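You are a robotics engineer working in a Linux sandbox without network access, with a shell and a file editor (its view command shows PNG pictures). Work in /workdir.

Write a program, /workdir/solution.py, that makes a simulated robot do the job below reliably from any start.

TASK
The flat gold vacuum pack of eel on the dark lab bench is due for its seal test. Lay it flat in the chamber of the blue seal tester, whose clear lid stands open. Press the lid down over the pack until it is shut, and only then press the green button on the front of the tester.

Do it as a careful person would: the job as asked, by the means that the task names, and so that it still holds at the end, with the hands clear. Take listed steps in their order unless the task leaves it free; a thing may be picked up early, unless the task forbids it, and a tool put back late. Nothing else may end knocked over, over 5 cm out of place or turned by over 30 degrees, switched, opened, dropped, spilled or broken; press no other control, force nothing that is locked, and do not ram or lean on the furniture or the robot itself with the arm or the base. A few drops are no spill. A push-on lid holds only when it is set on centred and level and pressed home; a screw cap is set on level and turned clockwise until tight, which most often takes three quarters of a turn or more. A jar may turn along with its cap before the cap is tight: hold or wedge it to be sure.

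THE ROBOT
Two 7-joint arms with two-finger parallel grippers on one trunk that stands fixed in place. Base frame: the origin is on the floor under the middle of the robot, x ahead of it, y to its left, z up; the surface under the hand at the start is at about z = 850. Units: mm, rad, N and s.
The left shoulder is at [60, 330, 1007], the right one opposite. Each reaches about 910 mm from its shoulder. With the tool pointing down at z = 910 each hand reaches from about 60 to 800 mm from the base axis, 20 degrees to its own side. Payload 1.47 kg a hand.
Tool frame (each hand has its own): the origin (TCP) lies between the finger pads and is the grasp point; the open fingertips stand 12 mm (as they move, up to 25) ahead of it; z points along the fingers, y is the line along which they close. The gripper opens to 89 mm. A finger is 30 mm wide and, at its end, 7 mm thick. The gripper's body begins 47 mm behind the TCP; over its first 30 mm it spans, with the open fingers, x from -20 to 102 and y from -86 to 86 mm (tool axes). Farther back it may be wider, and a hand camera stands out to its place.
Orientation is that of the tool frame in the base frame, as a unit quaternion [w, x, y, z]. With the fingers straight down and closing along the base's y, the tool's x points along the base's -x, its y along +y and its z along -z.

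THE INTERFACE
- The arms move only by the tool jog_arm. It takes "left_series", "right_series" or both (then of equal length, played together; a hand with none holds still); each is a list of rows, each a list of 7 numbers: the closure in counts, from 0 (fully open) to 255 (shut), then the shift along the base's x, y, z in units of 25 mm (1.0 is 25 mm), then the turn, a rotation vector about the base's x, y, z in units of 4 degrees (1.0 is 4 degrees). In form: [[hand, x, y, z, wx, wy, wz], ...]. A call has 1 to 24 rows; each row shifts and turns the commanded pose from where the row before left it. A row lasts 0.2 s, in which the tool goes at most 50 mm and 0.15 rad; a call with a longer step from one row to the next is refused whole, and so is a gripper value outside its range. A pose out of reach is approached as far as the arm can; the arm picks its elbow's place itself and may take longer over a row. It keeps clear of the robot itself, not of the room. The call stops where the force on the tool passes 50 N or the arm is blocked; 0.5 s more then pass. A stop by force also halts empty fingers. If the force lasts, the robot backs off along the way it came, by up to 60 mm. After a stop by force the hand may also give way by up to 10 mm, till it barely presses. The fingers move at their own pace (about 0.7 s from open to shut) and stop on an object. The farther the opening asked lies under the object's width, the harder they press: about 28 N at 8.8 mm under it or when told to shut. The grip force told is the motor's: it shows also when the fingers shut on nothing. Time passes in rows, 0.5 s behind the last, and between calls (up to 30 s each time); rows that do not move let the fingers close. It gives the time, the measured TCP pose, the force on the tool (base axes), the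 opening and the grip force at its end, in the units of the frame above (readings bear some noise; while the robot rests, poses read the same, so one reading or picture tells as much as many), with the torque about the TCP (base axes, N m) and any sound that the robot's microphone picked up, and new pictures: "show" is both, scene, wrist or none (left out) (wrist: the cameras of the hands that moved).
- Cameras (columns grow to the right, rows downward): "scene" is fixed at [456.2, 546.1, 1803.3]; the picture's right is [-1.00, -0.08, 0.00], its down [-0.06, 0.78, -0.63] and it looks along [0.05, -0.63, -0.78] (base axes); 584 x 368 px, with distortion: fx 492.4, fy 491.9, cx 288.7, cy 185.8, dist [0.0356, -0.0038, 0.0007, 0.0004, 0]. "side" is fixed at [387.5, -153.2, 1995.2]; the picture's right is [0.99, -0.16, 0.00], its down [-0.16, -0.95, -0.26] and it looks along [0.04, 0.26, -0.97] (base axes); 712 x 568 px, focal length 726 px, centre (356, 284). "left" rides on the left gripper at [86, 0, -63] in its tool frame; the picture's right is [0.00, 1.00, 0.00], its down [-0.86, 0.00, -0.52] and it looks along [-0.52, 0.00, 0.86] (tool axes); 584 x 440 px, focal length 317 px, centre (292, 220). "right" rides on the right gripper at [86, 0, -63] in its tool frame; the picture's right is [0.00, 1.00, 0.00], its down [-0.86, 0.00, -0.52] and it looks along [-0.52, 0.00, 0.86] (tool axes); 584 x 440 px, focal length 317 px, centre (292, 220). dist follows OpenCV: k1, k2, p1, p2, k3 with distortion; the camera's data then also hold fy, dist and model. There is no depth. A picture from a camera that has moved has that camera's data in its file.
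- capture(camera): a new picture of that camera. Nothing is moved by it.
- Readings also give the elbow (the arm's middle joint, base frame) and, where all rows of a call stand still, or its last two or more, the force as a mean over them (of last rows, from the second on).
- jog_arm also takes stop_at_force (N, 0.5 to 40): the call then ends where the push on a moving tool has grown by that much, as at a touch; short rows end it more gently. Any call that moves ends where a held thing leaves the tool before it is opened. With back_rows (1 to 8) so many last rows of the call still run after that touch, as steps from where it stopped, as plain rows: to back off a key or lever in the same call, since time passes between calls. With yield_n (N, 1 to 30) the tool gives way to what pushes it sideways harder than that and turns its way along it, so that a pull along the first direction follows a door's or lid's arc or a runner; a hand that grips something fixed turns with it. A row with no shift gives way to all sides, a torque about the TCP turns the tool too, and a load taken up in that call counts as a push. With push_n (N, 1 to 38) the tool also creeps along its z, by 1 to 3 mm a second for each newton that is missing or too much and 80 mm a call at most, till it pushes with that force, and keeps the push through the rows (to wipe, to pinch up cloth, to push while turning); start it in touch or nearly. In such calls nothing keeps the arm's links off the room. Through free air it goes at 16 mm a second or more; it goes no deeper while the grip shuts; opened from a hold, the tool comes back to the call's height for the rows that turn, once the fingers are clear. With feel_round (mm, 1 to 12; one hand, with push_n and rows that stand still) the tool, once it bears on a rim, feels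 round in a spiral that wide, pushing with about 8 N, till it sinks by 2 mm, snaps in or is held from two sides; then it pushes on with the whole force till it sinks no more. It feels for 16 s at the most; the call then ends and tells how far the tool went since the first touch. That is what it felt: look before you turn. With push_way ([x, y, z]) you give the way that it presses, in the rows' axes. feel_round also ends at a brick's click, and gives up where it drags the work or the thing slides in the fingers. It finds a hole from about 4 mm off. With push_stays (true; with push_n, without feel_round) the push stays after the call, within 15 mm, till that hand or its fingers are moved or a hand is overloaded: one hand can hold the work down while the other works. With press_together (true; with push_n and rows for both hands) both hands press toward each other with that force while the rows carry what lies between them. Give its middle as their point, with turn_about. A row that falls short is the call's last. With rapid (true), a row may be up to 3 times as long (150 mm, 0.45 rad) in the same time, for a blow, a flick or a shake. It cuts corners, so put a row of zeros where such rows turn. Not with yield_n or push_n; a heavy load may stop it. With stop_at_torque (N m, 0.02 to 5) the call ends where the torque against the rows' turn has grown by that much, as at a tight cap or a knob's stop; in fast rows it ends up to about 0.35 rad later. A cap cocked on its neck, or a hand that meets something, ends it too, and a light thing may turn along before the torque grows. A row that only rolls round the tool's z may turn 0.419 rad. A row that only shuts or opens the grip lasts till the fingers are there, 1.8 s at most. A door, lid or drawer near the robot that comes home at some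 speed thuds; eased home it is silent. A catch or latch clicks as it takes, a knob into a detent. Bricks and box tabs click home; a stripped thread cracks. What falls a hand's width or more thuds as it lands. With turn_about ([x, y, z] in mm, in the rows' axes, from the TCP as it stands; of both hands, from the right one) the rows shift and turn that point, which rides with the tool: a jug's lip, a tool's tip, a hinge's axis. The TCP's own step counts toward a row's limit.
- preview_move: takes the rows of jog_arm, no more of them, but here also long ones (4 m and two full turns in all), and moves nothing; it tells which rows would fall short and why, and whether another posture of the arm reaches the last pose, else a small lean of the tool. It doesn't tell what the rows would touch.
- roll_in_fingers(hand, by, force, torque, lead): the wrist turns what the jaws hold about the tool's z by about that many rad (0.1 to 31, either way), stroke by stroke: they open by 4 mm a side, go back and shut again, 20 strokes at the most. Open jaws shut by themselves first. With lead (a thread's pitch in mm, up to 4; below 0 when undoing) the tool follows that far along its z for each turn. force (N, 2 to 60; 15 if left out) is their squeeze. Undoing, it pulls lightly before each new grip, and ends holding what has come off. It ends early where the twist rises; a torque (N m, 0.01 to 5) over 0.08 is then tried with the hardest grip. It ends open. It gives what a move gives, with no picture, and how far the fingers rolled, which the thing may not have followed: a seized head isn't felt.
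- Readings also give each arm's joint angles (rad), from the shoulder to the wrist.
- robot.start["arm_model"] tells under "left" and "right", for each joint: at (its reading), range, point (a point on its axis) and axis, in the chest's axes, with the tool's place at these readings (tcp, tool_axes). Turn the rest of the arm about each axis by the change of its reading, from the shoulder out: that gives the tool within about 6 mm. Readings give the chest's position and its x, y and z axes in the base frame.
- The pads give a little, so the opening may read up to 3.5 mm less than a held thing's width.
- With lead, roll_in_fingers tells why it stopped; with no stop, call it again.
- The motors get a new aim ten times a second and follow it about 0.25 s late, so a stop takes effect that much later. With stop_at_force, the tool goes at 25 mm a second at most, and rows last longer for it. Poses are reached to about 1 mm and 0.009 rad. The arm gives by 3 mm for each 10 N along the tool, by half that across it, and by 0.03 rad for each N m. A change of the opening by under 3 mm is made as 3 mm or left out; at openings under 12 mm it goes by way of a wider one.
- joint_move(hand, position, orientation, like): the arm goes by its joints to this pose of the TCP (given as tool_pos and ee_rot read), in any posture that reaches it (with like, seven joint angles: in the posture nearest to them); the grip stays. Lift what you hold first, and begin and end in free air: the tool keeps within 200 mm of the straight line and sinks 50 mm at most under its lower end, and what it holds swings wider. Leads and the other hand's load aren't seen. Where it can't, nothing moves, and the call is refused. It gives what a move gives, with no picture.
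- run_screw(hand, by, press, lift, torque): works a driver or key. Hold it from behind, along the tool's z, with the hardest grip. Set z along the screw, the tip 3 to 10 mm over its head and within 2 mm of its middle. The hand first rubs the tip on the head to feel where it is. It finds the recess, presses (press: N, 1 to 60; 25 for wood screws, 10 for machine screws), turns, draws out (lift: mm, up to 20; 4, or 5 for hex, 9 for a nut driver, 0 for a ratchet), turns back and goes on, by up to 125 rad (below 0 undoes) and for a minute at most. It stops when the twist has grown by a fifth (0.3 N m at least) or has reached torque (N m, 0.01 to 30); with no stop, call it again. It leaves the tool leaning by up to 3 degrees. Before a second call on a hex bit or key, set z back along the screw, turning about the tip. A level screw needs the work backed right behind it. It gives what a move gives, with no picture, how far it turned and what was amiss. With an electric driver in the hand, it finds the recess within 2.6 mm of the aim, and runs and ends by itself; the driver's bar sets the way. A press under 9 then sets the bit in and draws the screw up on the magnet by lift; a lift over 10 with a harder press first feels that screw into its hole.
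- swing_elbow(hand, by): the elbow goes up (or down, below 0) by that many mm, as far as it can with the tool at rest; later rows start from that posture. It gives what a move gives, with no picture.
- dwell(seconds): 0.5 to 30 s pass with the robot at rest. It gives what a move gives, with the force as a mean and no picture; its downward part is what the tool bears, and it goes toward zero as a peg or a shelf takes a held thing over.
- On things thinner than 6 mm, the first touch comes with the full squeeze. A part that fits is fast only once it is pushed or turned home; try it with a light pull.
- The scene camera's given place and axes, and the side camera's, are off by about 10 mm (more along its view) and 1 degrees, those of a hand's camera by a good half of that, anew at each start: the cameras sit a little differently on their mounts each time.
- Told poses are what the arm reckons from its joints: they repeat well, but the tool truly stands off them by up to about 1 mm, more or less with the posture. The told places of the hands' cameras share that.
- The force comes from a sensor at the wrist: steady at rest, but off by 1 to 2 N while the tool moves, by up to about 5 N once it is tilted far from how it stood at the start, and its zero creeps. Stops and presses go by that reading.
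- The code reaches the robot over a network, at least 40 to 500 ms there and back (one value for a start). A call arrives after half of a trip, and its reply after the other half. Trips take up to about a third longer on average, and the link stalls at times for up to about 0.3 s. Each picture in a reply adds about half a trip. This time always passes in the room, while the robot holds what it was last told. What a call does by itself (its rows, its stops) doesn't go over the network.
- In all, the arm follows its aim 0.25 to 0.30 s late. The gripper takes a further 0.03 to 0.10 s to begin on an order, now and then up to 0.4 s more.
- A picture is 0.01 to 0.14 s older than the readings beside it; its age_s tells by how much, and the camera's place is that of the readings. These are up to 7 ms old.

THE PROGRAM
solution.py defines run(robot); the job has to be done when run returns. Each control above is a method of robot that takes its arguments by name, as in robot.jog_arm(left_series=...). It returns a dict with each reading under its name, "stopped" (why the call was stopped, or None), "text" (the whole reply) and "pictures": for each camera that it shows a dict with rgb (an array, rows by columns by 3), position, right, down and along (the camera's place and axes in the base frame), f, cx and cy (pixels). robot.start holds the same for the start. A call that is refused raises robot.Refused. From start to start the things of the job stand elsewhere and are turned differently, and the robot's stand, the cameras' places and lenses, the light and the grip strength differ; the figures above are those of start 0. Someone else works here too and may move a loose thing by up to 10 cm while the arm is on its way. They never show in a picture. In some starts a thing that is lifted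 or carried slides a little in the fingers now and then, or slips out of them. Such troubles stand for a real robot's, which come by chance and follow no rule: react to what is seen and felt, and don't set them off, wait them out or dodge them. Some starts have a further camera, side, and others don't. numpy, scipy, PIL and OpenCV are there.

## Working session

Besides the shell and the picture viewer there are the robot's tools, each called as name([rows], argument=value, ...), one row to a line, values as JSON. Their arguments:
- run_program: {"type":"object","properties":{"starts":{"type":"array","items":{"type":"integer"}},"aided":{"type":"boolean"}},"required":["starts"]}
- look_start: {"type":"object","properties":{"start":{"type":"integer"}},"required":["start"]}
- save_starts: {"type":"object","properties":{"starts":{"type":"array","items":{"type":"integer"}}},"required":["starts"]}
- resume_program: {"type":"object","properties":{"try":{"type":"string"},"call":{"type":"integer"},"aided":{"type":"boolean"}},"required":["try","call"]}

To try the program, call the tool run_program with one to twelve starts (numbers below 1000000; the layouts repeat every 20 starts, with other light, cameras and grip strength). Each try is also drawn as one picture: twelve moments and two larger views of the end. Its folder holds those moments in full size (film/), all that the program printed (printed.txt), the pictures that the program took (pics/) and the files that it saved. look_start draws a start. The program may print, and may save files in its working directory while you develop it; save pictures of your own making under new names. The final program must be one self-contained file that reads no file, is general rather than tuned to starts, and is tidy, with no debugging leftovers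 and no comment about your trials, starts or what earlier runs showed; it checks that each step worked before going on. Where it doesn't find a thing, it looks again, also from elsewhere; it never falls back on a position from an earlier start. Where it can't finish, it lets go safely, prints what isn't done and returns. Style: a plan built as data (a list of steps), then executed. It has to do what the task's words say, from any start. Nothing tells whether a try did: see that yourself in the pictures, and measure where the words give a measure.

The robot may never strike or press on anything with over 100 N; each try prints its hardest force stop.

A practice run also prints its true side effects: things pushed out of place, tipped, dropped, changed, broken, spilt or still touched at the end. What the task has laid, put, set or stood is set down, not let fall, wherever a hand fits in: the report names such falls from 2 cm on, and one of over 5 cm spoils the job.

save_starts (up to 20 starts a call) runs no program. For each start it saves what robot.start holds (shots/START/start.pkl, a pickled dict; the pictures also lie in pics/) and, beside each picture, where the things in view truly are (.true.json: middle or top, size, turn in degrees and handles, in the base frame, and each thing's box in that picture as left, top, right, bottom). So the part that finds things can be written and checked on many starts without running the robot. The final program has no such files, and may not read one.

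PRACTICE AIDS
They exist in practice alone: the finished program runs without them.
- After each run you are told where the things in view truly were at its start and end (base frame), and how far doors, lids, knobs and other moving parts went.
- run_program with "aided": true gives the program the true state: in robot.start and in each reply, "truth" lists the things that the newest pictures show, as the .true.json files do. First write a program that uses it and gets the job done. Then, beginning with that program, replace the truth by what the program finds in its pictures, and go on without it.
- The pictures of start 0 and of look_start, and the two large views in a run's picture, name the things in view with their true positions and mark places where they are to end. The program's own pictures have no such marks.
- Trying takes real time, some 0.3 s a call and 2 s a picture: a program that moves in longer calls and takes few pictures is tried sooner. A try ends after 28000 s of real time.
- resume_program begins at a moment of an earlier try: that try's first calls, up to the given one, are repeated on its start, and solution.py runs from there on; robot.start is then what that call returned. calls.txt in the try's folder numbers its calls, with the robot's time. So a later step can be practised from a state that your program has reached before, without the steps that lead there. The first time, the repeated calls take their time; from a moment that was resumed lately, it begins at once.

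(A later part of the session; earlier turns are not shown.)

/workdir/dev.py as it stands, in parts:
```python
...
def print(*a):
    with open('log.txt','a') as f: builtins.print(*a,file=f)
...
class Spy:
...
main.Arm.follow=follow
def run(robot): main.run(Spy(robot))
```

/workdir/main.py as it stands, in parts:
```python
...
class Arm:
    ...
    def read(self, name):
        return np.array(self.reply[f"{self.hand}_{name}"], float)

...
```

```bash
cd /workdir && python3 summ.py 'runs/015*' | cut -c1-200; for s in 0 1 17; do echo ==== $s; grep -n -B8 -A8 'could not' runs/015_start$s/log.txt runs/015_start$s/*/log.txt 2>/dev/null | cut -c1-210; done
```

```text
== runs/015_start0
   tp  [334.1 -45. ] 64 z850 score 0.46 flat 0.00 err [4.1 3. 0.7] 
   tp  [338.4 -37.4] 62 z850 score 0.80 flat 1.00 err [ 8.4 10.6 -1.4] 
   tp  [331.7 -43.9] 63 z850 score 0.33 flat 0.00 err [1.7 4.1 0. ] 
   tp  [327.4 -48.8] 63 z850 score 0.78 flat 1.00 err [-2.6 -0.8 -0.1] 
   tp  [329.7 -47.2] 63 z850 score 1.00 flat 1.00 err [-0.3 0.8 -0.1] 
     #18 l n3 t37 [291.5 -80.  887.2] F [-0.1 -0.1  0.3] g 58.9 0.3 q [ 1.1  0.1 -0.1  2.2  0.   0.9 -1. ] e [  97  259 1294]  STOP stopped in row 3 (left hand): the held th
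   could not bring the pack over the chamber: the left arm did not get through (stopped in row 3 (left hand): the held thing left the tool; the commanded pose is now the mea
   tp  [305.8 -45.6] 64 z850 score 0.80 flat 1.00 err [-11.2 -3.6 0. ] 
   tp  [313.9 -42.7] 64 z850 score 0.77 flat 1.00 err [-3.1 -0.7 -0.4] 
   tp  [316.5 -41.8] 64 z850 score 1.00 flat 1.00 err [-0.5 0.2 -0.3] 
     > track_pack IN HAND [-0.7 -4.3] -3.0 flat False true [586.0, 149.0, 1047.0] yaw 90.0 tilt 5 cpu0.0
   tp  [583.5 147. ] 89 z972 score 0.86 flat 1.00 err [-2.5 -2. -0.6] 
   > see_tester (array([589.3, 150.6]), -0.52) cpu0.0 qmax [1.4 0.9 1.4 2.8 1.9 2.2 2.1] lidF 5.2
== runs/015_start1
   tp  [201.4 196. ] 270 z850 score 0.16 flat 0.00 err [-102.6 362. -5.3] 
   tp  [ 308.1 -167.5] 275 z850 score 0.78 flat 1.00 err [ 4.1 -1.5 0.4] 
   tp  [ 301.9 -132.5] 95 z850 score 0.07 flat 0.00 err [ -2.1 33.5 -179.6] 
   tp  [ 304.6 -163.4] 275 z850 score 0.89 flat 1.00 err [0.6 2.6 0.4] 
   tp  [ 311.9 -169.9] 275 z850 score 1.00 flat 1.00 err [-18.1 21.1 1.2] 
   could not pick the pack up: the fingertips did not land on the pack's flange
   tp  [ 366.5 -221.1] 274 z850 score 0.78 flat 1.00 err [-2.5 10.9 -0.4] 
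   tp  [ 369.5 -229.7] 274 z850 score 0.89 flat 1.00 err [0.5 2.3 0.3] 
     > slide_for ('left', -30.0, -1.5707963267948966, array([ -2.6, -14.8,   0. ])) cpu0.2
   tp  [ 369.8 -230.7] 274 z850 score 1.00 flat 1.00 err [0.8 1.3 0.3] 
   tp  [ 364.4 -242.5] 274 z850 score 0.90 flat 1.00 err [0.4 2.5 0.3] 
   tp  [ 364.6 -241.4] 274 z850 score 1.00 flat 1.00 err [0.6 3.6 0.3] 
     #45 l n12 t94 [ 353.6   -7.9 1065.5] F [ 0.5  0.  -0.1] g 58.7 0.1 q [ 0.4 -0.1  0.4  1.9  0.   1.4 -0.7] e [  64  305 1304] thud STOP stopped in row 9 (left hand): the
   could not bring the pack over the chamber: the left arm did not get through (stopped in row 9 (left hand): the held thing left the tool; the commanded pose is now the mea
   tp  [355.4 -77.5] 271 z850 score 0.79 flat 1.00 err [-0.6 10.5 -0.3] 
   tp  [356.4 -86. ] 271 z850 score 0.87 flat 1.00 err [0.4 2. 0.5] 
     > slide_for ('left', -30.0, -1.5707963267948966, array([-15.,   0.,   0.])) cpu0.2
   tp  [356.5 -86. ] 271 z850 score 1.00 flat 1.00 err [0.5 2. 0.5] 
   tp  [343.4 -83.5] 273 z850 score 0.85 flat 1.00 err [ 0.4 2.5 -0.4] 
   tp  [344. -85.9] 272 z850 score 1.00 flat 1.00 err [ 1. 0.1 -0.6] 
     #73 l n8 t147 [341.2 -39.  980.5] F [ 0.1  0.  -0.3] g 58.7 0.2 q [ 0.1 -0.   0.8  2.   0.   1.1  2.5] e [  80  290 1301]  STOP stopped in row 5 (left hand): the held t
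   could not bring the pack over the chamber: the left arm did not get through (stopped in row 5 (left hand): the held thing left the tool; the commanded pose is now the mea
   tp  [341.5 -73. ] 272 z850 score 0.76 flat 1.00 err [-0.5 10. -1.2] 
   tp  [342.6 -81.1] 273 z850 score 0.86 flat 1.00 err [ 0.6 1.9 -0.4] 
   tp  [342.4 -83.6] 273 z850 score 1.00 flat 1.00 err [ 0.4 -0.6 -0.5] 
     > track_pack IN HAND [ 1.  -1.4] -0.3 flat True true [585.0, 51.0, 1051.0] yaw -91.0 tilt 0 cpu0.0
   tp  [586.1 53.5] 269 z972 score 0.89 flat 1.00 err [0.1 2.5 0.5] 
        ! rot err 1.4 deg
        ! rot err 1.6 deg
        ! rot err 1.2 deg
        ! rot err 1.2 deg
   > see_tester (array([589.4,  50.8]), -0.35) cpu0.0 qmax [1.2 1.1 2.3 2.5 2.  2.2 2.7] lidF 7.9
== runs/015_start4
   tp  [288.1 180. ] 90 z850 score 0.11 flat 0.00 err [-176.9 345. 88.6] 
   tp  [ 463. -166.2] 1 z850 score 0.84 flat 1.00 err [-2. -1.2 -0.3] 
   tp  [420.1 377.7] 175 z850 score 0.02 flat 0.00 err [-44.9 542.7 174. ] 
   tp  [ 463. -164.8] 0 z850 score 0.77 flat 1.00 err [-2. 0.2 -0.6] 
   tp  [ 464.5 -166.9] 0 z850 score 1.00 flat 1.00 err [-0.5 -1.9 -0.6] 
     > track_pack IN HAND [ 1.  -0.3] 0.1 flat True true [635.0, 150.0, 1052.0] yaw 90.0 tilt 0 cpu0.0
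   tp  [635.1 147. ] 89 z972 score 0.81 flat 1.00 err [-0.9 -2. -0.6] 
        ! rot err 1.2 deg
        ! rot err 1.3 deg
        ! rot err 1.3 deg
   > see_tester (array([639.9, 147.7]), -0.55) cpu0.0 qmax [1.2 0.8 0.7 2.7 1.9 2.2 2.3] lidF 5.6
== runs/015_start7
   tp  [ 421.4 -161.4] 119 z850 score 0.15 flat 0.00 err [-4.6 3.6 -0.2] 
   tp  [ 427.7 -163.7] 120 z850 score 0.84 flat 1.00 err [1.7 1.3 0.6] 
   tp  [351. -28.6] 299 z850 score 0.08 flat 0.00 err [ -75. 136.4 -179.9] 
   tp  [ 427.1 -165. ] 119 z850 score 0.77 flat 1.00 err [ 1.1 -0. 0.2] 
   tp  [ 425.7 -164.1] 119 z850 score 1.00 flat 1.00 err [-0.3 0.9 0.1] 
     > track_pack IN HAND [-1.  -0.1] -0.3 flat True true [637.0, 147.0, 1052.0] yaw 89.0 tilt 1 cpu0.0
   tp  [636.6 148. ] 90 z972 score 0.87 flat 1.00 err [-0.4 -0. -0.1] 
        ! rot err 1.2 deg
        ! rot err 1.5 deg
        ! rot err 1.5 deg
        ! rot err 1.4 deg
        ! rot err 1.5 deg
   > see_tester (array([640.5, 149.4]), -0.31) cpu0.0 qmax [1.2 0.8 0.7 2.7 1.9 2.2 2.3] lidF 9.8
== runs/015_start12
   tp  [410. -40.8] 68 z850 score 0.36 flat 0.00 err [ 30. 65.2 -178.9] 
   tp  [ 386.1 -103.5] 247 z850 score 0.83 flat 1.00 err [6.1 2.5 0.3] 
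   tp  [411.1 -38.1] 248 z850 score 0.22 flat 0.00 err [31.1 67.9 0.7] 
   tp  [ 380.1 -106.4] 247 z850 score 0.73 flat 1.00 err [ 0.1 -0.4 0.5] 
   tp  [ 382. -103.4] 248 z850 score 1.00 flat 1.00 err [2. 2.6 0.5] 
     > track_pack IN HAND [-1.  -0.5] 0.2 flat True true [635.0, 149.0, 1052.0] yaw -91.0 tilt 1 cpu0.0
   tp  [635.5 148. ] 270 z972 score 0.85 flat 1.00 err [ 0.5 0. -0.2] 
   > see_tester (array([639.8, 152.2]), 0.03) cpu0.0 qmax [1.2 0.8 0.7 2.7 1.9 2.2 2.3] lidF 6.0
== runs/015_start13
   tp  [401.1 13.2] 86 z850 score 0.24 flat 0.00 err [ 13.1 145.2 -179.5] 
   tp  [ 391.4 -130.4] 265 z850 score 0.83 flat 1.00 err [3.4 1.6 0.2] 
   tp  [395. -55.4] 265 z850 score 0.24 flat 0.00 err [ 7. 76.6 -0. ] 
   tp  [ 387.6 -131. ] 265 z850 score 0.91 flat 1.00 err [-0.4 1. -0. ] 
   tp  [ 388.2 -130. ] 265 z850 score 1.00 flat 1.00 err [ 0.2 2. -0.1] 
     > track_pack IN HAND [ 0.1 -0.9] -0.6 flat False true [635.0, 99.0, 1052.0] yaw -90.0 tilt 0 cpu0.0
   tp  [634.8 99.5] 269 z972 score 0.90 flat 1.00 err [-1.2 0.5 -0.7] 
        ! rot err 1.2 deg
        ! rot err 1.3 deg
   > see_tester (array([639.5,  99.4]), -0.47) cpu0.0 qmax [1.  0.8 0.5 2.5 1.9 2.2 2.3] lidF 12.1
== runs/015_start14
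   tp  [360.4 -16.8] 282 z850 score 0.38 flat 0.00 err [-14.6 70.2 -0.7] 
   tp  [379.9 -83.9] 283 z850 score 0.72 flat 1.00 err [ 4.9 3.1 -0.4] 
   tp  [377.2 -84.9] 283 z850 score 0.70 flat 1.00 err [ 2.2 2.1 -0.4] 
   tp  [374.1 -82.9] 283 z850 score 0.86 flat 1.00 err [-0.9 4.1 -0.4] 
     > slide_for ('left', -30.0, -1.5707963267948966, array([-7.5, 13. ,  0.3])) cpu0.3
   tp  [375.6 -84.1] 283 z850 score 1.00 flat 1.00 err [ 0.6 2.9 -0.5] 
   tp  [363.6 -82.5] 286 z850 score 0.91 flat 1.00 err [-0.4 3.5 -0. ] 
     > slide_for ('left', -30.0, -1.5707963267948966, array([-11.5,   9.6,   0. ])) cpu0.2
   tp  [365.2 -83.7] 286 z850 score 1.00 flat 1.00 err [ 1.2 2.3 -0. ] 
   tp  [352.1 -73. ] 286 z850 score 0.91 flat 1.00 err [-0.9 4. -0. ] 
   tp  [352.5 -72.4] 286 z850 score 1.00 flat 1.00 err [-0.5 4.6 0.1] 
     > track_pack IN HAND [2.6 0.5] 0.5 flat True true [587.0, 44.0, 1051.0] yaw -90.0 tilt 0 cpu0.0
   tp  [585.3 50.5] 269 z972 score 0.88 flat 1.00 err [-1.7 3.5 0.2] 
        ! rot err 1.3 deg
        ! rot err 1.2 deg
   > see_tester (array([590.9,  51.2]), -0.46) cpu0.0 qmax [1.2 0.9 0.4 2.4 1.8 2.2 2.3] lidF 5.7
== runs/015_start15
   tp  [206.7 172.1] 71 z850 score 0.12 flat 0.00 err [-189.3 401.1 24.7] 
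   tp  [ 400.3 -229. ] 46 z850 score 0.79 flat 1.00 err [4.3 0. 0.5] 
   tp  [344. 212.] 105 z850 score 0.07 flat 0.00 err [-52. 441. 59.] 
   tp  [ 396.5 -231.1] 46 z850 score 0.78 flat 1.00 err [ 0.5 -2.1 0.1] 
   tp  [ 397. -228.8] 46 z850 score 1.00 flat 1.00 err [1. 0.2 0.2] 
     > track_pack IN HAND [ 3.3 -0.3] -0.5 flat True true [635.0, 101.0, 1059.0] yaw 90.0 tilt 3 cpu0.0
   tp  [635.2 96. ] 90 z972 score 0.87 flat 1.00 err [ 1.2 -2. -0. ] 
        ! rot err 1.4 deg
        ! rot err 1.4 deg
        ! rot err 1.2 deg
   > see_tester (array([639. , 100.3]), -0.42) cpu0.0 qmax [1.1 0.8 0.5 2.5 1.9 2.2 2.3] lidF 9.1
== runs/015_start16
   tp  [200. 204.] 269 z850 score 0.17 flat 0.00 err [-154. 366. 88.6] 
   tp  [ 360.5 -162.6] 179 z850 score 0.72 flat 1.00 err [ 6.5 -0.6 -0.7] 
   tp  [ 355.9 -159.1] -1 z850 score 0.02 flat 0.00 err [ 1.9 2.9 179. ] 
   tp  [ 356.5 -161.9] 180 z850 score 0.81 flat 1.00 err [ 2.5 0.1 -0.3] 
   tp  [ 356.5 -161.4] 180 z850 score 1.00 flat 1.00 err [ 2.5 0.6 -0.3] 
     > track_pack IN HAND [ 0.  -1.1] -0.3 flat True true [586.0, 149.0, 1051.0] yaw -91.0 tilt 0 cpu0.0
   tp  [588.5 149.5] 270 z972 score 0.84 flat 1.00 err [1.5 1.5 0.1] 
        ! rot err 1.5 deg
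        ! rot err 1.5 deg
   > see_tester (array([590.4, 148.8]), -0.85) cpu0.0 qmax [1.3 0.8 1.2 2.8 1.9 2.2 2.3] lidF 6.9
== runs/015_start17
   tp  [208.3 196. ] 270 z850 score 0.15 flat 0.00 err [-194.7 408. -78.1] 
   tp  [ 405.6 -210.3] 348 z850 score 0.81 flat 1.00 err [2.6 1.7 0.4] 
   tp  [388.1 241.9] 392 z850 score 0.02 flat 0.00 err [-14.9 453.9 43.9] 
   tp  [ 399.4 -211.5] 348 z850 score 0.77 flat 1.00 err [-3.6 0.5 0.3] 
   tp  [ 404.4 -213.3] 348 z850 score 1.00 flat 1.00 err [ 1.4 -1.3 0.4] 
     #20 l n8 t52 [ 358.1 -204.1  975.6] F [-0.1  0.1  0. ] g 58.8 0.0 q [ 1.   0.5  0.   1.4 -0.   1.3 -2.3] e [ 151  169 1240]  STOP stopped in row 5 (left hand): the held
   could not bring the pack over the chamber: the left arm did not get through (stopped in row 5 (left hand): the held thing left the tool; the commanded pose is now the mea
   tp  [ 397.1 -202.5] 348 z850 score 0.15 flat 0.00 err [-2.9 10.5 0. ] 
   tp  [ 399.1 -213.7] 348 z850 score 0.74 flat 1.00 err [-0.9 -0.7 0.1] 
   tp  [ 396.4 -212.5] 348 z850 score 0.78 flat 1.00 err [-3.6 0.5 0.3] 
   tp  [ 396.9 -211.4] 351 z850 score 1.00 flat 0.00 err [-44.1 68.6 1.7] 
   tp  [ 438. -279.] 349 z850 score 0.74 flat 1.00 err [-3. 1. 0.3] 
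   tp  [ 437.4 -279.2] 349 z850 score 0.79 flat 1.00 err [-3.6 0.8 0.3] 
   tp  [ 441.8 -280.6] 349 z850 score 1.00 flat 1.00 err [ 0.8 -0.6 0.3] 
     > track_pack IN HAND [-1.2 -2.9] -2.5 flat False true [586.0, 96.0, 1047.0] yaw 90.0 tilt 5 cpu0.0
   tp  [583.3 95. ] 90 z972 score 0.84 flat 1.00 err [-2.7 -2. -0.5] 
   > see_tester (array([590.7, 100.5]), -0.41) cpu0.0 qmax [1.7 1.  1.6 2.7 1.1 2.2 2.3] lidF 4.0
== runs/015_start18
   tp  [373.1 -8.6] 61 z850 score 0.34 flat 0.00 err [ 38.1 69.4 -179.3] 
   tp  [338.8 -74.1] 240 z850 score 0.85 flat 1.00 err [3.8 3.9 0.2] 
   tp  [336.3 -76.6] 240 z850 score 0.44 flat 1.00 err [1.3 1.4 0.2] 
   tp  [332.9 -77.1] 240 z850 score 0.80 flat 1.00 err [-2.1 0.9 0. ] 
     > slide_for ('left', -30.0, -1.3207963267948966, array([-7.5, 13. ,  0.3])) cpu0.4
   tp  [335.7 -76.4] 240 z850 score 1.00 flat 1.00 err [0.7 1.6 0.2] 
   tp  [321.2 -65.8] 248 z850 score 0.78 flat 1.00 err [-1.8 1.2 0.4] 
   tp  [322.9 -64.3] 248 z850 score 1.00 flat 1.00 err [-0.1 2.7 0.4] 
     > track_pack IN HAND [-1.  -0.6] 0.1 flat True true [585.0, 48.0, 1053.0] yaw -90.0 tilt 0 cpu0.0
   tp  [584.3 48. ] 270 z972 score 0.88 flat 1.00 err [-1.7 1. -0.1] 
        ! rot err 1.2 deg
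   > see_tester (array([589.6,  51.3]), -0.18) cpu0.0 qmax [1.1 0.8 0.6 2.4 1.8 2.2 2.5] lidF 5.7
== runs/015_start19
   tp  [395.1 174.4] 275 z850 score 0.85 flat 1.00 err [ 1.1 -0.6 -0.1] 
   tp  [401.3 168.4] 274 z850 score 0.17 flat 0.00 err [ 7.3 -6.6 -0.8] 
   tp  [395.5 176.5] 275 z850 score 0.85 flat 1.00 err [ 1.5 1.5 -0.2] 
   tp  [392.5 177.1] 275 z850 score 0.90 flat 1.00 err [-1.5 2.1 -0.1] 
     > slide_for ('left', -30.0, -1.3207963267948966, array([-11.5,   9.6,   0.3])) cpu0.4
   tp  [394.8 177.2] 275 z850 score 1.00 flat 1.00 err [ 0.8 2.2 -0.1] 
   tp  [381.7 180.2] 279 z850 score 0.87 flat 1.00 err [-1.3 2.2 -0.5] 
     > slide_for ('left', -30.0, -1.3207963267948966, array([-11.5,   9.6,   0. ])) cpu0.2
   tp  [384.2 180.5] 279 z850 score 1.00 flat 1.00 err [ 1.2 2.5 -0.5] 
   tp  [371.7 190.9] 279 z850 score 0.86 flat 1.00 err [-1.3 1.9 -0.4] 
   tp  [373.8 187.2] 279 z850 score 1.00 flat 1.00 err [ 0.8 -1.8 -0.5] 
     > track_pack IN HAND [-1.  -1.3] -0.2 flat False true [634.0, 102.0, 1051.0] yaw -91.0 tilt 0 cpu0.0
   tp  [632.9 103.5] 269 z972 score 0.88 flat 1.00 err [-1.1 2.5 0.2] 
        ! rot err 1.2 deg
        ! rot err 1.5 deg
        ! rot err 1.5 deg
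        ! rot err 1.3 deg
        ! rot err 1.2 deg
   > see_tester (array([639.8, 100.2]), -0.38) cpu0.0 qmax [2.  1.1 1.9 2.7 0.5 2.2 2.3] lidF 7.6
==== 0
runs/015_start0/log.txt-27-done: get over the pack
runs/015_start0/log.txt-28-  #13 l n2 t29 [308.7 -88.2 886.3] F [ 0.2 -0.1  0. ] g 88.7 0.0 q [ 1.1  0.1 -0.   2.1  0.   0.9 -1. ] e [ 108  247 1289]  
runs/015_start0/log.txt-29-  #14 l n11 f3.5 t32 [309.4 -88.4 865.4] F [ 0.2 -0.3  0.7] g 88.7 0.3 q [ 1.1  0.2 -0.1  2.1  0.   0.8 -1. ] e [ 110  237 1285]  TOUCH
runs/015_start0/log.txt-30-  #15 l n1 t32 [309.3 -88.3 869.9] F [ 0.   0.2 -0.3] g 88.7 0.1 q [ 1.1  0.2 -0.1  2.1  0.   0.8 -1. ] e [ 109  239 1286]  
runs/015_start0/log.txt-31-  #16 l n2 t34 [309.7 -88.7 871.1] F [0.3 0.  1.8] g 72.8 27.8 q [ 1.1  0.2 -0.1  2.1  0.   0.8 -1. ] e [ 108  239 1286]  
runs/015_start0/log.txt-32-  #17 l n4 t35 [308.9 -88.5 881.6] F [-0.2  0.  -1.9] g 72.8 28.3 q [ 1.1  0.2 -0.1  2.1  0.   0.9 -1. ] e [ 106  244 1288]  
runs/015_start0/log.txt-33-done: pick the pack up
runs/015_start0/log.txt-34-  #18 l n3 t37 [291.5 -80.  887.2] F [-0.1 -0.1  0.3] g 58.9 0.3 q [ 1.1  0.1 -0.1  2.2  0.   0.9 -1. ] e [  97  259 1294]  STOP stopped in row 3 (left hand): the held thing left the 
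runs/015_start0/log.txt:35:could not bring the pack over the chamber: the left arm did not get through (stopped in row 3 (left hand): the held thing left the tool; the commanded pose is now the measured one)
runs/015_start0/log.txt-36-  #19 l n2 t39 [291.6 -80.1 887. ] F [-0.2  0.   0.1] g 75.3 0.1 q [ 1.1  0.1 -0.1  2.2  0.   0.9 -1. ] e [  98  259 1294]  
runs/015_start0/log.txt-37-  #20 l n4 t40 [291.8 -80.1 937.1] F [-0.1 -0.2 -0.1] g 75.3 0.2 q [ 1.1  0.  -0.1  2.1  0.   1.  -1. ] e [  90  277 1298]  
runs/015_start0/log.txt-38-  #21 l n6 t42 [ 291.4  -79.3 1150.4] F [ 0.  -0.3 -0.1] g 88.7 0.1 q [ 1.1  0.  -0.   1.5  0.   1.6 -1. ] e [  87  282 1300]  
runs/015_start0/log.txt-39-  #22 l n24 t47 [ 207.1  316.8 1247.7] F [ 0.3 -0.1  0.2] g 88.7 0.0 q [ 0.3 -0.8 -0.1  1.8 -0.1  2.1  1.5] e [-110  383 1245]  
runs/015_start0/log.txt-40-  #23 l n2 t48 [ 200.1  349.3 1255.1] F [-0.1  0.   0.2] g 88.7 0.1 q [ 0.2 -0.8 -0.1  1.8 -0.1  2.2  1.7] e [-115  369 1244]  
runs/015_start0/log.txt-41-  #24 joint_move l t50 [ 200.1  350.4 1256.5] q [-0.1 -0.8 -0.   1.8 -0.   2.2  1.4] e [-114  307 1247] 
runs/015_start0/log.txt-42-  > fit_sides 0.94 cpu0.0
runs/015_start0/log.txt-43-  > track_pack [305.8 -45.6] 64 z850 score 0.80 flat 1.00 err [-11.2  -3.6   0. ] true [317.0, -42.0, 858.0] tilt 0 cpu0.0
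==== 1
runs/015_start1/log.txt-26-  #12 l n7 t35 [ 301.  -117.7 1066.4] F [0. 0. 0.] g 88.9 0.3 q [ 1.   0.1  0.1  1.6 -0.   1.4 -0.4] e [ 101  258 1293]  
runs/015_start1/log.txt-27-  #13 l n4 t37 [ 301.1 -117.9  913.9] F [ 0.1 -0.2 -0.1] g 88.9 0.1 q [ 1.   0.2  0.1  2.  -0.   1.  -0.4] e [ 114  239 1285]  
runs/015_start1/log.txt-28-  > fit_mount (array([-1.6, -4.5,  0.8]), array([-0.4,  0. ,  0.1]), 0.95) cpu0.4
runs/015_start1/log.txt-29-  > fit_sides 0.89 cpu0.0
runs/015_start1/log.txt-30-  > track_pack [ 311.9 -169.9] 275 z850 score 1.00 flat 1.00 err [-18.1  21.1   1.2] true [330.0, -191.0, 858.0] tilt 0 cpu0.0
runs/015_start1/log.txt-31-done: get over the pack
runs/015_start1/log.txt-32-  #15 l n2 t38 [ 309. -125.  886.] F [ 0.4 -0.2 -0.1] g 88.9 0.0 q [ 1.   0.3  0.   2.  -0.   0.9 -0.4] e [ 121  223 1278]  
runs/015_start1/log.txt-33-  #16 l n11 f3.5 t40 [ 308.4 -124.1  878. ] F [-0.2 -0.3  0.2] g 88.9 0.3 q [ 1.   0.3  0.   2.  -0.   0.9 -0.4] e [ 122  221 1277]  TOUCH
runs/015_start1/log.txt:34:could not pick the pack up: the fingertips did not land on the pack's flange
runs/015_start1/log.txt-35-  #17 l n2 t41 [ 308.6 -124.1  878.1] F [-0.1 -0.1  0.1] g 88.9 0.1 q [ 1.   0.3  0.   2.  -0.   0.9 -0.4] e [ 122  221 1277]  
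runs/015_start1/log.txt-36-  #18 l n4 t42 [ 309.  -124.   928.2] F [ 0.2  0.  -0.3] g 88.9 0.0 q [ 1.   0.2  0.   1.9 -0.   1.  -0.4] e [ 114  236 1284]  
runs/015_start1/log.txt-37-  #19 l n6 t44 [ 308.6 -123.6 1151.6] F [ 0.2 -0.2 -0.6] g 88.9 0.0 q [ 1.   0.2  0.1  1.3 -0.   1.7 -0.4] e [ 115  235 1284]  
runs/015_start1/log.txt-38-  #20 l n22 t49 [ 200.5  351.3 1257.9] F [-0.1 -0.2 -0.2] g 88.9 0.1 q [ 0.3 -0.8 -0.1  1.8 -0.1  2.2  1.7] e [-110  391 1244]  
runs/015_start1/log.txt-39-  #21 joint_move l t51 [ 199.9  350.  1256.4] q [-0.1 -0.8 -0.   1.8 -0.   2.2  1.4] e [-114  307 1248] 
runs/015_start1/log.txt-40-  > fit_sides 0.99 cpu0.0
runs/015_start1/log.txt-41-  > track_pack [ 366.5 -221.1] 274 z850 score 0.78 flat 1.00 err [-2.5 10.9 -0.4] true [369.0, -232.0, 858.0] tilt 0 cpu0.0
runs/015_start1/log.txt-42-done: find the pack
--
runs/015_start1/log.txt-69-  #39 l n2 t82 [ 362.3 -207.1  888.6] F [ 0.2  0.  -0.2] g 88.9 0.1 q [ 0.7  0.6  0.5  1.5 -0.3  1.1 -0.3] e [ 202  178 1220]  
runs/015_start1/log.txt-70-  #40 l n11 f3.5 t85 [ 362.6 -206.4  865.1] F [ 0.1 -0.1  0.3] g 88.9 0.1 q [ 0.7  0.6  0.5  1.5 -0.3  1.1 -0.3] e [ 207  175 1214]  TOUCH
runs/015_start1/log.txt-71-  #41 l n1 t86 [ 362.3 -206.3  869.6] F [ 0.2 -0.1 -0.2] g 88.9 0.0 q [ 0.7  0.6  0.5  1.5 -0.3  1.1 -0.3] e [ 206  176 1216]  
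runs/015_start1/log.txt-72-  #42 l n2 t88 [ 362.4 -206.6  871.2] F [0.2 0.2 2.9] g 72.4 27.6 q [ 0.7  0.6  0.5  1.5 -0.3  1.1 -0.3] e [ 205  176 1216]  
runs/015_start1/log.txt-73-  #43 l n4 t89 [ 362.2 -206.1  881.9] F [ 0.2  0.3 -2. ] g 72.4 27.8 q [ 0.7  0.6  0.5  1.5 -0.3  1.1 -0.3] e [ 203  178 1219]  
runs/015_start1/log.txt-74-done: pick the pack up
runs/015_start1/log.txt-75-  #44 l n8 t91 [ 362.8 -205.9 1064.6] F [-0.1  0.  -1.6] g 72.4 28.1 q [ 0.8  0.6  0.5  1.  -0.3  1.6 -0.3] e [ 187  171 1225]  
runs/015_start1/log.txt-76-  #45 l n12 t94 [ 353.6   -7.9 1065.5] F [ 0.5  0.  -0.1] g 58.7 0.1 q [ 0.4 -0.1  0.4  1.9  0.   1.4 -0.7] e [  64  305 1304] thud STOP stopped in row 9 (left hand): the held thing l
runs/015_start1/log.txt:77:could not bring the pack over the chamber: the left arm did not get through (stopped in row 9 (left hand): the held thing left the tool; the commanded pose is now the measured one)
runs/015_start1/log.txt-78-  #46 l n2 t95 [ 353.4   -8.1 1065.2] F [0.3 0.  0. ] g 74.9 0.1 q [ 0.4 -0.1  0.4  1.9  0.   1.4 -0.7] e [  64  305 1304]  
runs/015_start1/log.txt-79-  #47 l n4 t96 [ 353.7   -7.5 1115.8] F [ 0.3 -0.1  0.2] g 74.9 0.1 q [ 0.4 -0.1  0.4  1.7  0.   1.5 -0.7] e [  69  303 1303]  
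runs/015_start1/log.txt-80-  #48 l n1 t98 [ 353.9   -7.8 1152.5] F [ 0.  -0.2 -0.2] g 88.9 0.0 q [ 0.4 -0.1  0.4  1.6  0.   1.6 -0.7] e [  77  299 1303]  
runs/015_start1/log.txt-81-  #49 l n23 t103 [ 199.2  350.7 1257.7] F [ 0.2  0.  -0.3] g 88.9 0.0 q [-0.4 -0.8  0.1  1.8  0.1  2.2  1.2] e [-100  253 1246]  
runs/015_start1/log.txt-82-  #50 joint_move l t104 [ 199.9  350.5 1256.9] q [-0.1 -0.8 -0.   1.8  0.   2.2  1.4] e [-114  306 1247] 
runs/015_start1/log.txt-83-  > fit_sides 0.99 cpu0.0
runs/015_start1/log.txt-84-  > track_pack [355.4 -77.5] 271 z850 score 0.79 flat 1.00 err [-0.6 10.5 -0.3] true [356.0, -88.0, 858.0] tilt 0 cpu0.0
runs/015_start1/log.txt-85-done: find the pack
--
runs/015_start1/log.txt-111-done: get over the pack
runs/015_start1/log.txt-112-  #68 l n2 t139 [340.6 -38.9 885.3] F [ 0.2  0.1 -0.1] g 88.9 0.1 q [ 0.1  0.1  0.8  2.2 -0.1  0.9  2.6] e [ 124  283 1294]  
runs/015_start1/log.txt-113-  #69 l n11 f3.5 t142 [341.1 -39.7 865.2] F [0.1 0.1 0.7] g 88.9 0.1 q [ 0.2  0.2  0.8  2.2 -0.2  0.8  2.7] e [ 138  280 1290]  TOUCH
runs/015_start1/log.txt-114-  #70 l n1 t143 [341.  -39.3 869.9] F [ 0.2  0.  -0.2] g 88.9 0.0 q [ 0.2  0.1  0.8  2.2 -0.1  0.8  2.6] e [ 134  281 1291]  
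runs/015_start1/log.txt-115-  #71 l n2 t144 [340.8 -39.4 871.2] F [-0.4  0.9  3.8] g 73.1 27.7 q [ 0.2  0.1  0.8  2.2 -0.1  0.8  2.6] e [ 134  281 1291]  
runs/015_start1/log.txt-116-  #72 l n4 t146 [340.7 -39.  882.3] F [ 0.1  0.  -1.6] g 73.1 27.9 q [ 0.2  0.1  0.8  2.2 -0.1  0.9  2.6] e [ 126  282 1293]  
runs/015_start1/log.txt-117-done: pick the pack up
runs/015_start1/log.txt-118-  #73 l n8 t147 [341.2 -39.  980.5] F [ 0.1  0.  -0.3] g 58.7 0.2 q [ 0.1 -0.   0.8  2.   0.   1.1  2.5] e [  80  290 1301]  STOP stopped in row 5 (left hand): the held thing left th
runs/015_start1/log.txt:119:could not bring the pack over the chamber: the left arm did not get through (stopped in row 5 (left hand): the held thing left the tool; the commanded pose is now the measured one)
runs/015_start1/log.txt-120-  #74 l n2 t148 [341.3 -39.2 980.9] F [ 0.2  0.  -0.1] g 74.9 0.0 q [ 0.1 -0.   0.8  2.   0.   1.1  2.5] e [  81  290 1301]  
runs/015_start1/log.txt-121-  #75 l n4 t150 [ 340.6  -38.6 1030.5] F [ 0.   0.  -0.3] g 74.9 0.1 q [ 0.1 -0.1  0.8  1.9  0.1  1.3  2.5] e [  70  292 1302]  
runs/015_start1/log.txt-122-  #76 l n4 t151 [ 341.   -38.6 1152.6] F [ 0.1 -0.1 -0.2] g 88.9 0.1 q [ 0.1 -0.   0.8  1.5  0.   1.6  2.5] e [  88  289 1301]  
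runs/015_start1/log.txt-123-  #77 l n11 t154 [ 199.5  350.1 1255.9] F [ 0.2 -0.2 -0.1] g 88.9 0.1 q [ 0.1 -0.8 -0.1  1.8 -0.1  2.2  1.6] e [-116  358 1246]  
runs/015_start1/log.txt-124-  #78 joint_move l t155 [ 199.9  349.5 1256.9] q [-0.1 -0.8  0.   1.8 -0.   2.2  1.4] e [-113  307 1248] 
runs/015_start1/log.txt-125-  > fit_sides 0.95 cpu0.0
runs/015_start1/log.txt-126-  > track_pack [341.5 -73. ] 272 z850 score 0.76 flat 1.00 err [-0.5 10.  -1.2] true [342.0, -83.0, 858.0] tilt 0 cpu0.0
runs/015_start1/log.txt-127-done: find the pack
==== 17
runs/015_start17/log.txt-29-done: get over the pack
runs/015_start17/log.txt-30-  #15 l n2 t44 [ 358.8 -204.1  884.5] F [-0.4  0.   0. ] g 88.8 0.1 q [ 1.1  0.6 -0.   1.5  0.   1.1 -2.3] e [ 155  156 1229]  
runs/015_start17/log.txt-31-  #16 l n11 f3.5 t46 [ 359.1 -204.4  865.1] F [-0.2  0.   0.4] g 88.8 0.5 q [ 1.1  0.6 -0.   1.5  0.   1.  -2.3] e [ 158  152 1225]  TOUCH
runs/015_start17/log.txt-32-  #17 l n1 t47 [ 358.7 -204.   869.9] F [-0.3 -0.1 -0.1] g 88.8 0.0 q [ 1.1  0.6 -0.   1.5  0.   1.  -2.3] e [ 158  154 1226]  
runs/015_start17/log.txt-33-  #18 l n2 t49 [ 358.8 -204.4  871.3] F [-0.3  0.8  4.3] g 72.7 25.3 q [ 1.1  0.6 -0.   1.5  0.   1.  -2.3] e [ 158  154 1226]  
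runs/015_start17/log.txt-34-  #19 l n4 t50 [ 358.2 -204.4  881.5] F [-0.3  0.  -1.6] g 72.7 24.5 q [ 1.1  0.6 -0.   1.5  0.   1.1 -2.3] e [ 156  156 1229]  
runs/015_start17/log.txt-35-done: pick the pack up
runs/015_start17/log.txt-36-  #20 l n8 t52 [ 358.1 -204.1  975.6] F [-0.1  0.1  0. ] g 58.8 0.0 q [ 1.   0.5  0.   1.4 -0.   1.3 -2.3] e [ 151  169 1240]  STOP stopped in row 5 (left hand): the held thing left 
runs/015_start17/log.txt:37:could not bring the pack over the chamber: the left arm did not get through (stopped in row 5 (left hand): the held thing left the tool; the commanded pose is now the measured one)
runs/015_start17/log.txt-38-  #21 l n2 t53 [ 358.1 -204.2  976. ] F [-0.3 -0.1 -0.1] g 74.9 0.1 q [ 1.   0.5  0.   1.4 -0.   1.3 -2.3] e [ 151  169 1240]  
runs/015_start17/log.txt-39-  #22 l n4 t55 [ 357.9 -204.5 1026.2] F [-0.4  0.1  0. ] g 74.9 0.1 q [ 1.   0.5  0.   1.2 -0.   1.4 -2.3] e [ 153  169 1239]  
runs/015_start17/log.txt-40-  #23 l n4 t57 [ 358.1 -204.1 1152.3] F [-0.2  0.1  0.3] g 88.8 0.1 q [ 1.   0.5  0.1  0.8 -0.   1.7 -2.3] e [ 155  166 1237]  
runs/015_start17/log.txt-41-  #24 l n24 t62 [ 252.1  165.3 1221.8] F [-0.4  0.2 -0.2] g 88.8 0.0 q [ 0.7 -0.6  0.   1.8  0.   1.9  0.6] e [ -39  412 1276]  
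runs/015_start17/log.txt-42-  #25 l n12 t66 [ 199.3  350.2 1256. ] F [-0.1  0.1 -0.5] g 88.8 0.1 q [ 0.1 -0.8 -0.1  1.8 -0.1  2.2  1.6] e [-116  350 1246]  
runs/015_start17/log.txt-43-  #26 joint_move l t67 [ 199.5  350.5 1257.2] q [-0.1 -0.8 -0.   1.8 -0.   2.2  1.4] e [-114  308 1248] 
runs/015_start17/log.txt-44-  > fit_sides 0.48 cpu0.0
runs/015_start17/log.txt-45-  > track_pack [ 397.1 -202.5] 348 z850 score 0.15 flat 0.00 err [-2.9 10.5  0. ] true [400.0, -213.0, 858.0] tilt 0 cpu0.0
```

View /workdir/runs/015_start1/film.png

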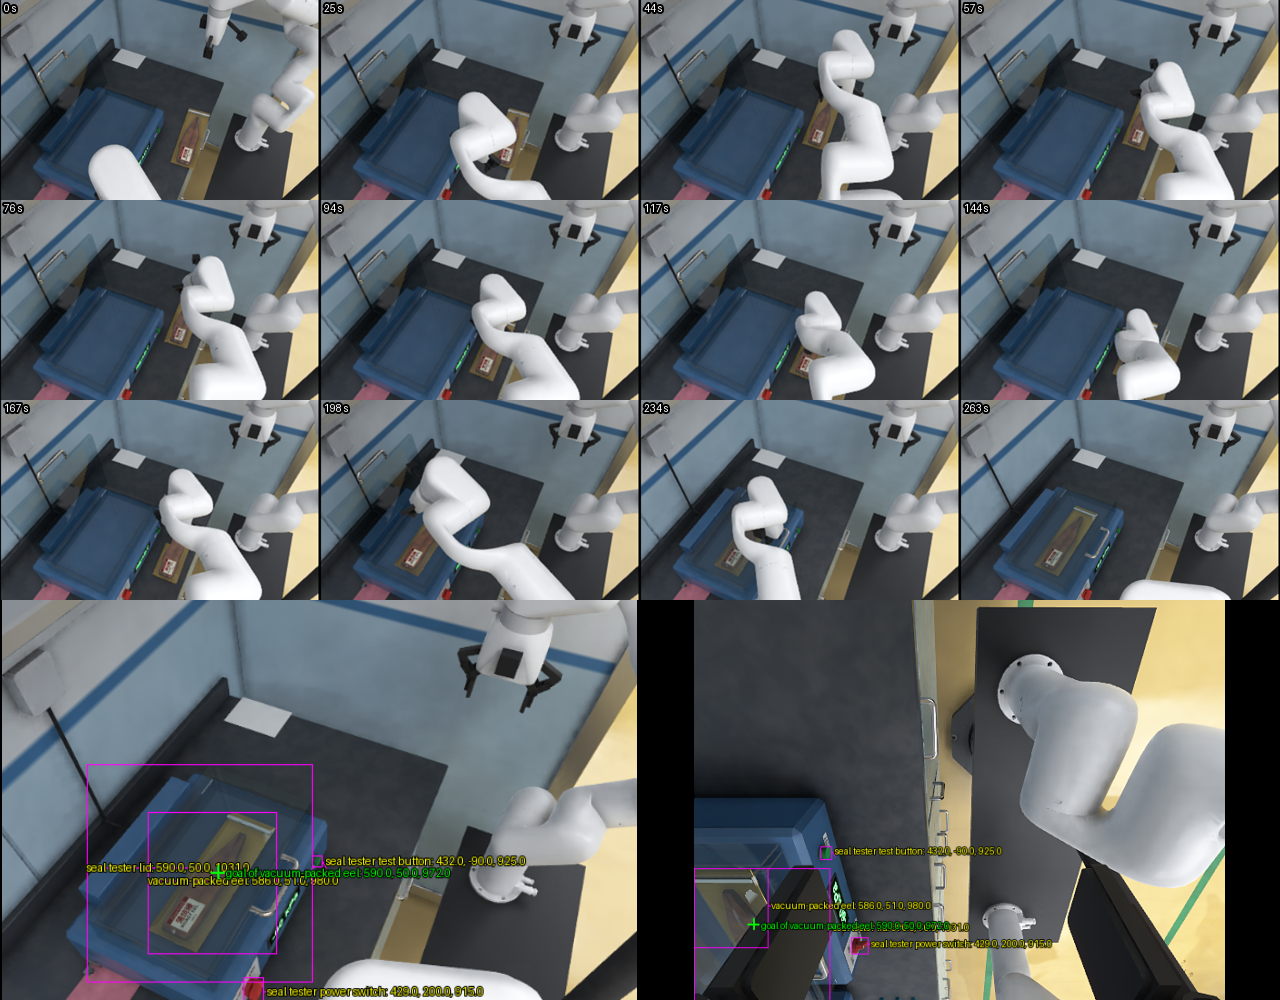

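```bash
cd /workdir && grep -n -B3 -A3 'done: pick' runs/015_start4/log.txt runs/015_start13/log.txt| cut -c1-170; sed -n 14,24p runs/015_start4/calls.txt | cut -c1-140
cp solution.py sol_dev.py
cat > solution.py <<'E'
import numpy as np
def run(robot):
    g=255*(1-58.5/88.7)
    def J(rows,**k):
        o=robot.jog_arm(left_series=[[g]+[float(v) for v in r] for r in rows],**k)
        print(np.round(o['left_tool_pos']),o['left_finger_gap'],o['left_gripper_force'],o['left_contact_force'],o['left_moment'],o['stopped'],o.get('heard'))
        return o
    J([[-.5,0,1,0,0,0]]*3)
    for a in (1,2):
        J([[0,0,a,0,0,0],[0,0,-a,0,0,0]]*6)
    for a in (3,5):
        J([[0,0,a,0,0,0],[0,0,0,0,0,0],[0,0,-a*.7,0,0,0],[0,0,0,0,0,0]]*1,rapid=True)
    J([[0,0,2,0,0,0],[0,0,-2,0,0,0]]*6,rapid=True)
    J([[0,3,0,0,0,0],[0,-3,0,0,0,0]]*6,rapid=True)
    J([[0,0,0,0,0,5],[0,0,0,0,0,-5]]*6,rapid=True)
    J([[0,0,0,4,0,0],[0,0,0,-4,0,0]]*6,rapid=True)
    J([[0,0,0,0,4,0],[0,0,0,0,-4,0]]*6,rapid=True)
    o=robot.dwell(seconds=20); print(o['left_finger_gap'],o['left_gripper_force'],o['left_contact_force'])
E
```

```text
runs/015_start4/log.txt-31-  #16 l n1 t38 [ 419.8 -166.2  871.2] F [ 0.2  0.2 -0.2] g 88.8 0.1 q [ 1.   0.6 -0.1  1.5  0.1  1.  -2.2] e [ 170  159 1224]  
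runs/015_start4/log.txt-32-  #17 l n2 t39 [ 419.8 -166.2  872.4] F [-0.1 -0.1  2.5] g 72.7 28.1 q [ 1.   0.6 -0.1  1.5  0.1  1.  -2.2] e [ 169  159 1225]  
runs/015_start4/log.txt-33-  #18 l n4 t41 [ 419.3 -165.8  884.1] F [ 0.   0.2 -1.7] g 72.7 27.3 q [ 1.   0.6 -0.1  1.5  0.1  1.1 -2.2] e [ 168  162 1228]  
runs/015_start4/log.txt:34:done: pick the pack up
runs/015_start4/log.txt-35-  #19 l n8 t43 [ 419.3 -165.9 1066.1] F [ 0.4  0.3 -1.8] g 72.7 27.5 q [ 1.   0.5 -0.1  1.   0.   1.6 -2.2] e [ 172  169 1231]  
runs/015_start4/log.txt-36-  #20 l n15 t46 [ 397.6  105.2 1066.7] F [-0.1 -0.1 -1.7] g 72.7 28.2 q [ 0.9 -0.3 -0.3  2.  -0.1  1.4 -0.9] e [  56  361 1303]  
runs/015_start4/log.txt-37-  #21 l n10 t49 [ 634.3  103.3 1066.4] F [ 0.   0.2 -2. ] g 72.7 27.9 q [ 0.6  0.6 -0.4  1.   0.2  1.6 -1.3] e [ 242  233 1222]  
--
runs/015_start13/log.txt-31-  #17 l n1 t42 [391.5 -86.1 869.5] F [ 0.   0.  -0.2] g 88.9 0.1 q [ 1.   0.3 -0.1  1.9  0.   0.9 -0.8] e [ 142  216 1269]  
runs/015_start13/log.txt-32-  #18 l n2 t43 [391.9 -86.5 871.1] F [-0.2  1.1  5.6] g 72.8 28.0 q [ 1.   0.3 -0.1  1.9  0.   0.9 -0.8] e [ 142  216 1270]  
runs/015_start13/log.txt-33-  #19 l n4 t45 [391.1 -86.3 882. ] F [ 0.4 -0.3 -2.1] g 72.8 28.0 q [ 1.   0.3 -0.1  1.9  0.   0.9 -0.8] e [ 139  220 1272]  
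runs/015_start13/log.txt:34:done: pick the pack up
runs/015_start13/log.txt-35-  #20 l n8 t47 [ 391.7  -86.1 1065.4] F [ 0.3 -0.3 -2. ] g 72.8 27.8 q [ 1.   0.2 -0.1  1.5  0.   1.4 -0.8] e [ 125  245 1285]  
runs/015_start13/log.txt-36-  #21 l n10 t50 [ 399.5  147.2 1065.1] F [ 0.2 -0.4 -1.9] g 72.8 27.5 q [ 0.8 -0.3 -0.3  2.1 -0.1  1.4 -1. ] e [  38  373 1301]  
runs/015_start13/log.txt-37-  #22 l n10 t52 [ 635.7  144.8 1065.3] F [ 0.3 -0.2 -1.4] g 72.8 28.1 q [ 0.5  0.5 -0.4  1.1  0.2  1.6 -1.4] e [ 231  249 1237]  
14 34.4 s jog_arm
15 37.2 s jog_arm
16 38.0 s jog_arm
17 39.4 s jog_arm
18 40.7 s jog_arm
19 42.9 s jog_arm
20 46.5 s jog_arm
21 49.3 s jog_arm
22 49.4 s capture
23 50.2 s jog_arm
24 53.0 s jog_arm
```

resume_program(try="015_start13", call=19, aided=true)

```text
start 13: the program ran to its end; ended at 93 s after 11 calls; force stops 0; side effects: lab pack is still touched; picture: runs/016_start13/film.png
truly, at the start (base frame, mm): vacuum-packed eel middle [388.0, -132.0, 858.0], turned -95.0 degrees; seal tester chamber top [640.0, 100.0, 972.0], turned -90.0 degrees; seal tester lid middle [769.0, 100.0, 1165.0], turned to 96.0 degrees (shut 0.0, open 96.0); seal tester test button middle [482.0, -40.0, 925.0], slid to -0.0 (shut 0.0, open 4.0); seal tester power switch middle [479.0, 250.0, 915.0], turned to 90.0 degrees (shut 0.0, open 90.0)
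truly, at the end (base frame, mm): vacuum-packed eel middle [350.0, -132.0, 1003.0], turned -95.0 degrees; seal tester chamber top [640.0, 100.0, 972.0], turned -90.0 degrees; seal tester lid middle [769.0, 100.0, 1165.0], turned to 96.0 degrees (shut 0.0, open 96.0); seal tester test button middle [482.0, -40.0, 925.0], slid to -0.0 (shut 0.0, open 4.0); seal tester power switch middle [479.0, 250.0, 915.0], turned to 90.0 degrees (shut 0.0, open 90.0); north lab bench sixth unit top drawer middle [529.0, -200.0, 703.0], slid to 0.0 (shut 0.0, open 432.0)
truly, parts that move: seal tester lid turns from 0 (shut) to 96 (open) degrees: 96 at the start, 96 to 96 on the way, 96 at the end; seal tester test button slides from 0 (shut) to 4 (open) mm: -0 at the start, -0 to -0 on the way, -0 at the end; seal tester power switch turns from 0 (shut) to 90 (open) degrees: 90 at the start, 90 to 90 on the way, 90 at the end; north lab bench sixth unit top drawer slides from 0 (shut) to 432 (open) mm: 0 at the start, 0 to 0 on the way, 0 at the end
[354. -86. 957.] 72.8 27.3 [0.2, 0.0, -1.6] [0.04, 0.02, -0.01] None None
[354. -86. 956.] 72.8 27.6 [0.2, -0.2, -1.4] [0.07, 0.02, 0.0] None None
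[354. -86. 957.] 72.8 27.5 [0.1, -0.2, -1.6] [0.06, 0.01, 0.0] None None
[354. -86. 979.] 72.8 28.0 [0.0, -0.2, -1.4] [0.06, 0.0, -0.01] None None
[ 354.  -86. 1017.] 72.8 27.9 [0.2, 0.0, -1.8] [0.04, 0.01, 0.0] None None
[ 354.  -86. 1017.] 72.8 28.2 [0.1, -0.4, -2.0] [0.11, 0.01, 0.01] None None
[ 353.  -86. 1016.] 72.8 28.2 [-0.6, -0.3, -1.6] [0.08, -0.09, -0.02] None None
[ 354.  -86. 1017.] 72.8 27.6 [-0.1, -0.1, -1.7] [0.06, -0.01, 0.01] None None
[ 354.  -86. 1018.] 72.8 28.5 [0.6, 0.2, -1.4] [0.04, 0.07, 0.0] None None
[ 354.  -86. 1017.] 72.8 28.3 [0.6, 0.1, -1.8] [0.03, 0.08, 0.0] None None
72.8 27.8 [0.5, 0.1, -1.9]
```

```bash
cd /workdir && cp solution.py exp_shake.py && cp sol_dev.py solution.py && cat solution.py && python3 - <<'E'
s=open('dev.py').read()
s=s.replace("def run(robot): main.run(Spy(robot))","import os\ndef run(robot):\n    print('cwd',os.getcwd())\n    main.run(Spy(robot))")
open('dev.py','w').write(s)
E
tail -5 dev.py
```

```text
import sys; sys.path.insert(0,'/workdir')
from dev import run
main.Arm.follow=follow
import os
def run(robot):
    print('cwd',os.getcwd())
    main.run(Spy(robot))
```

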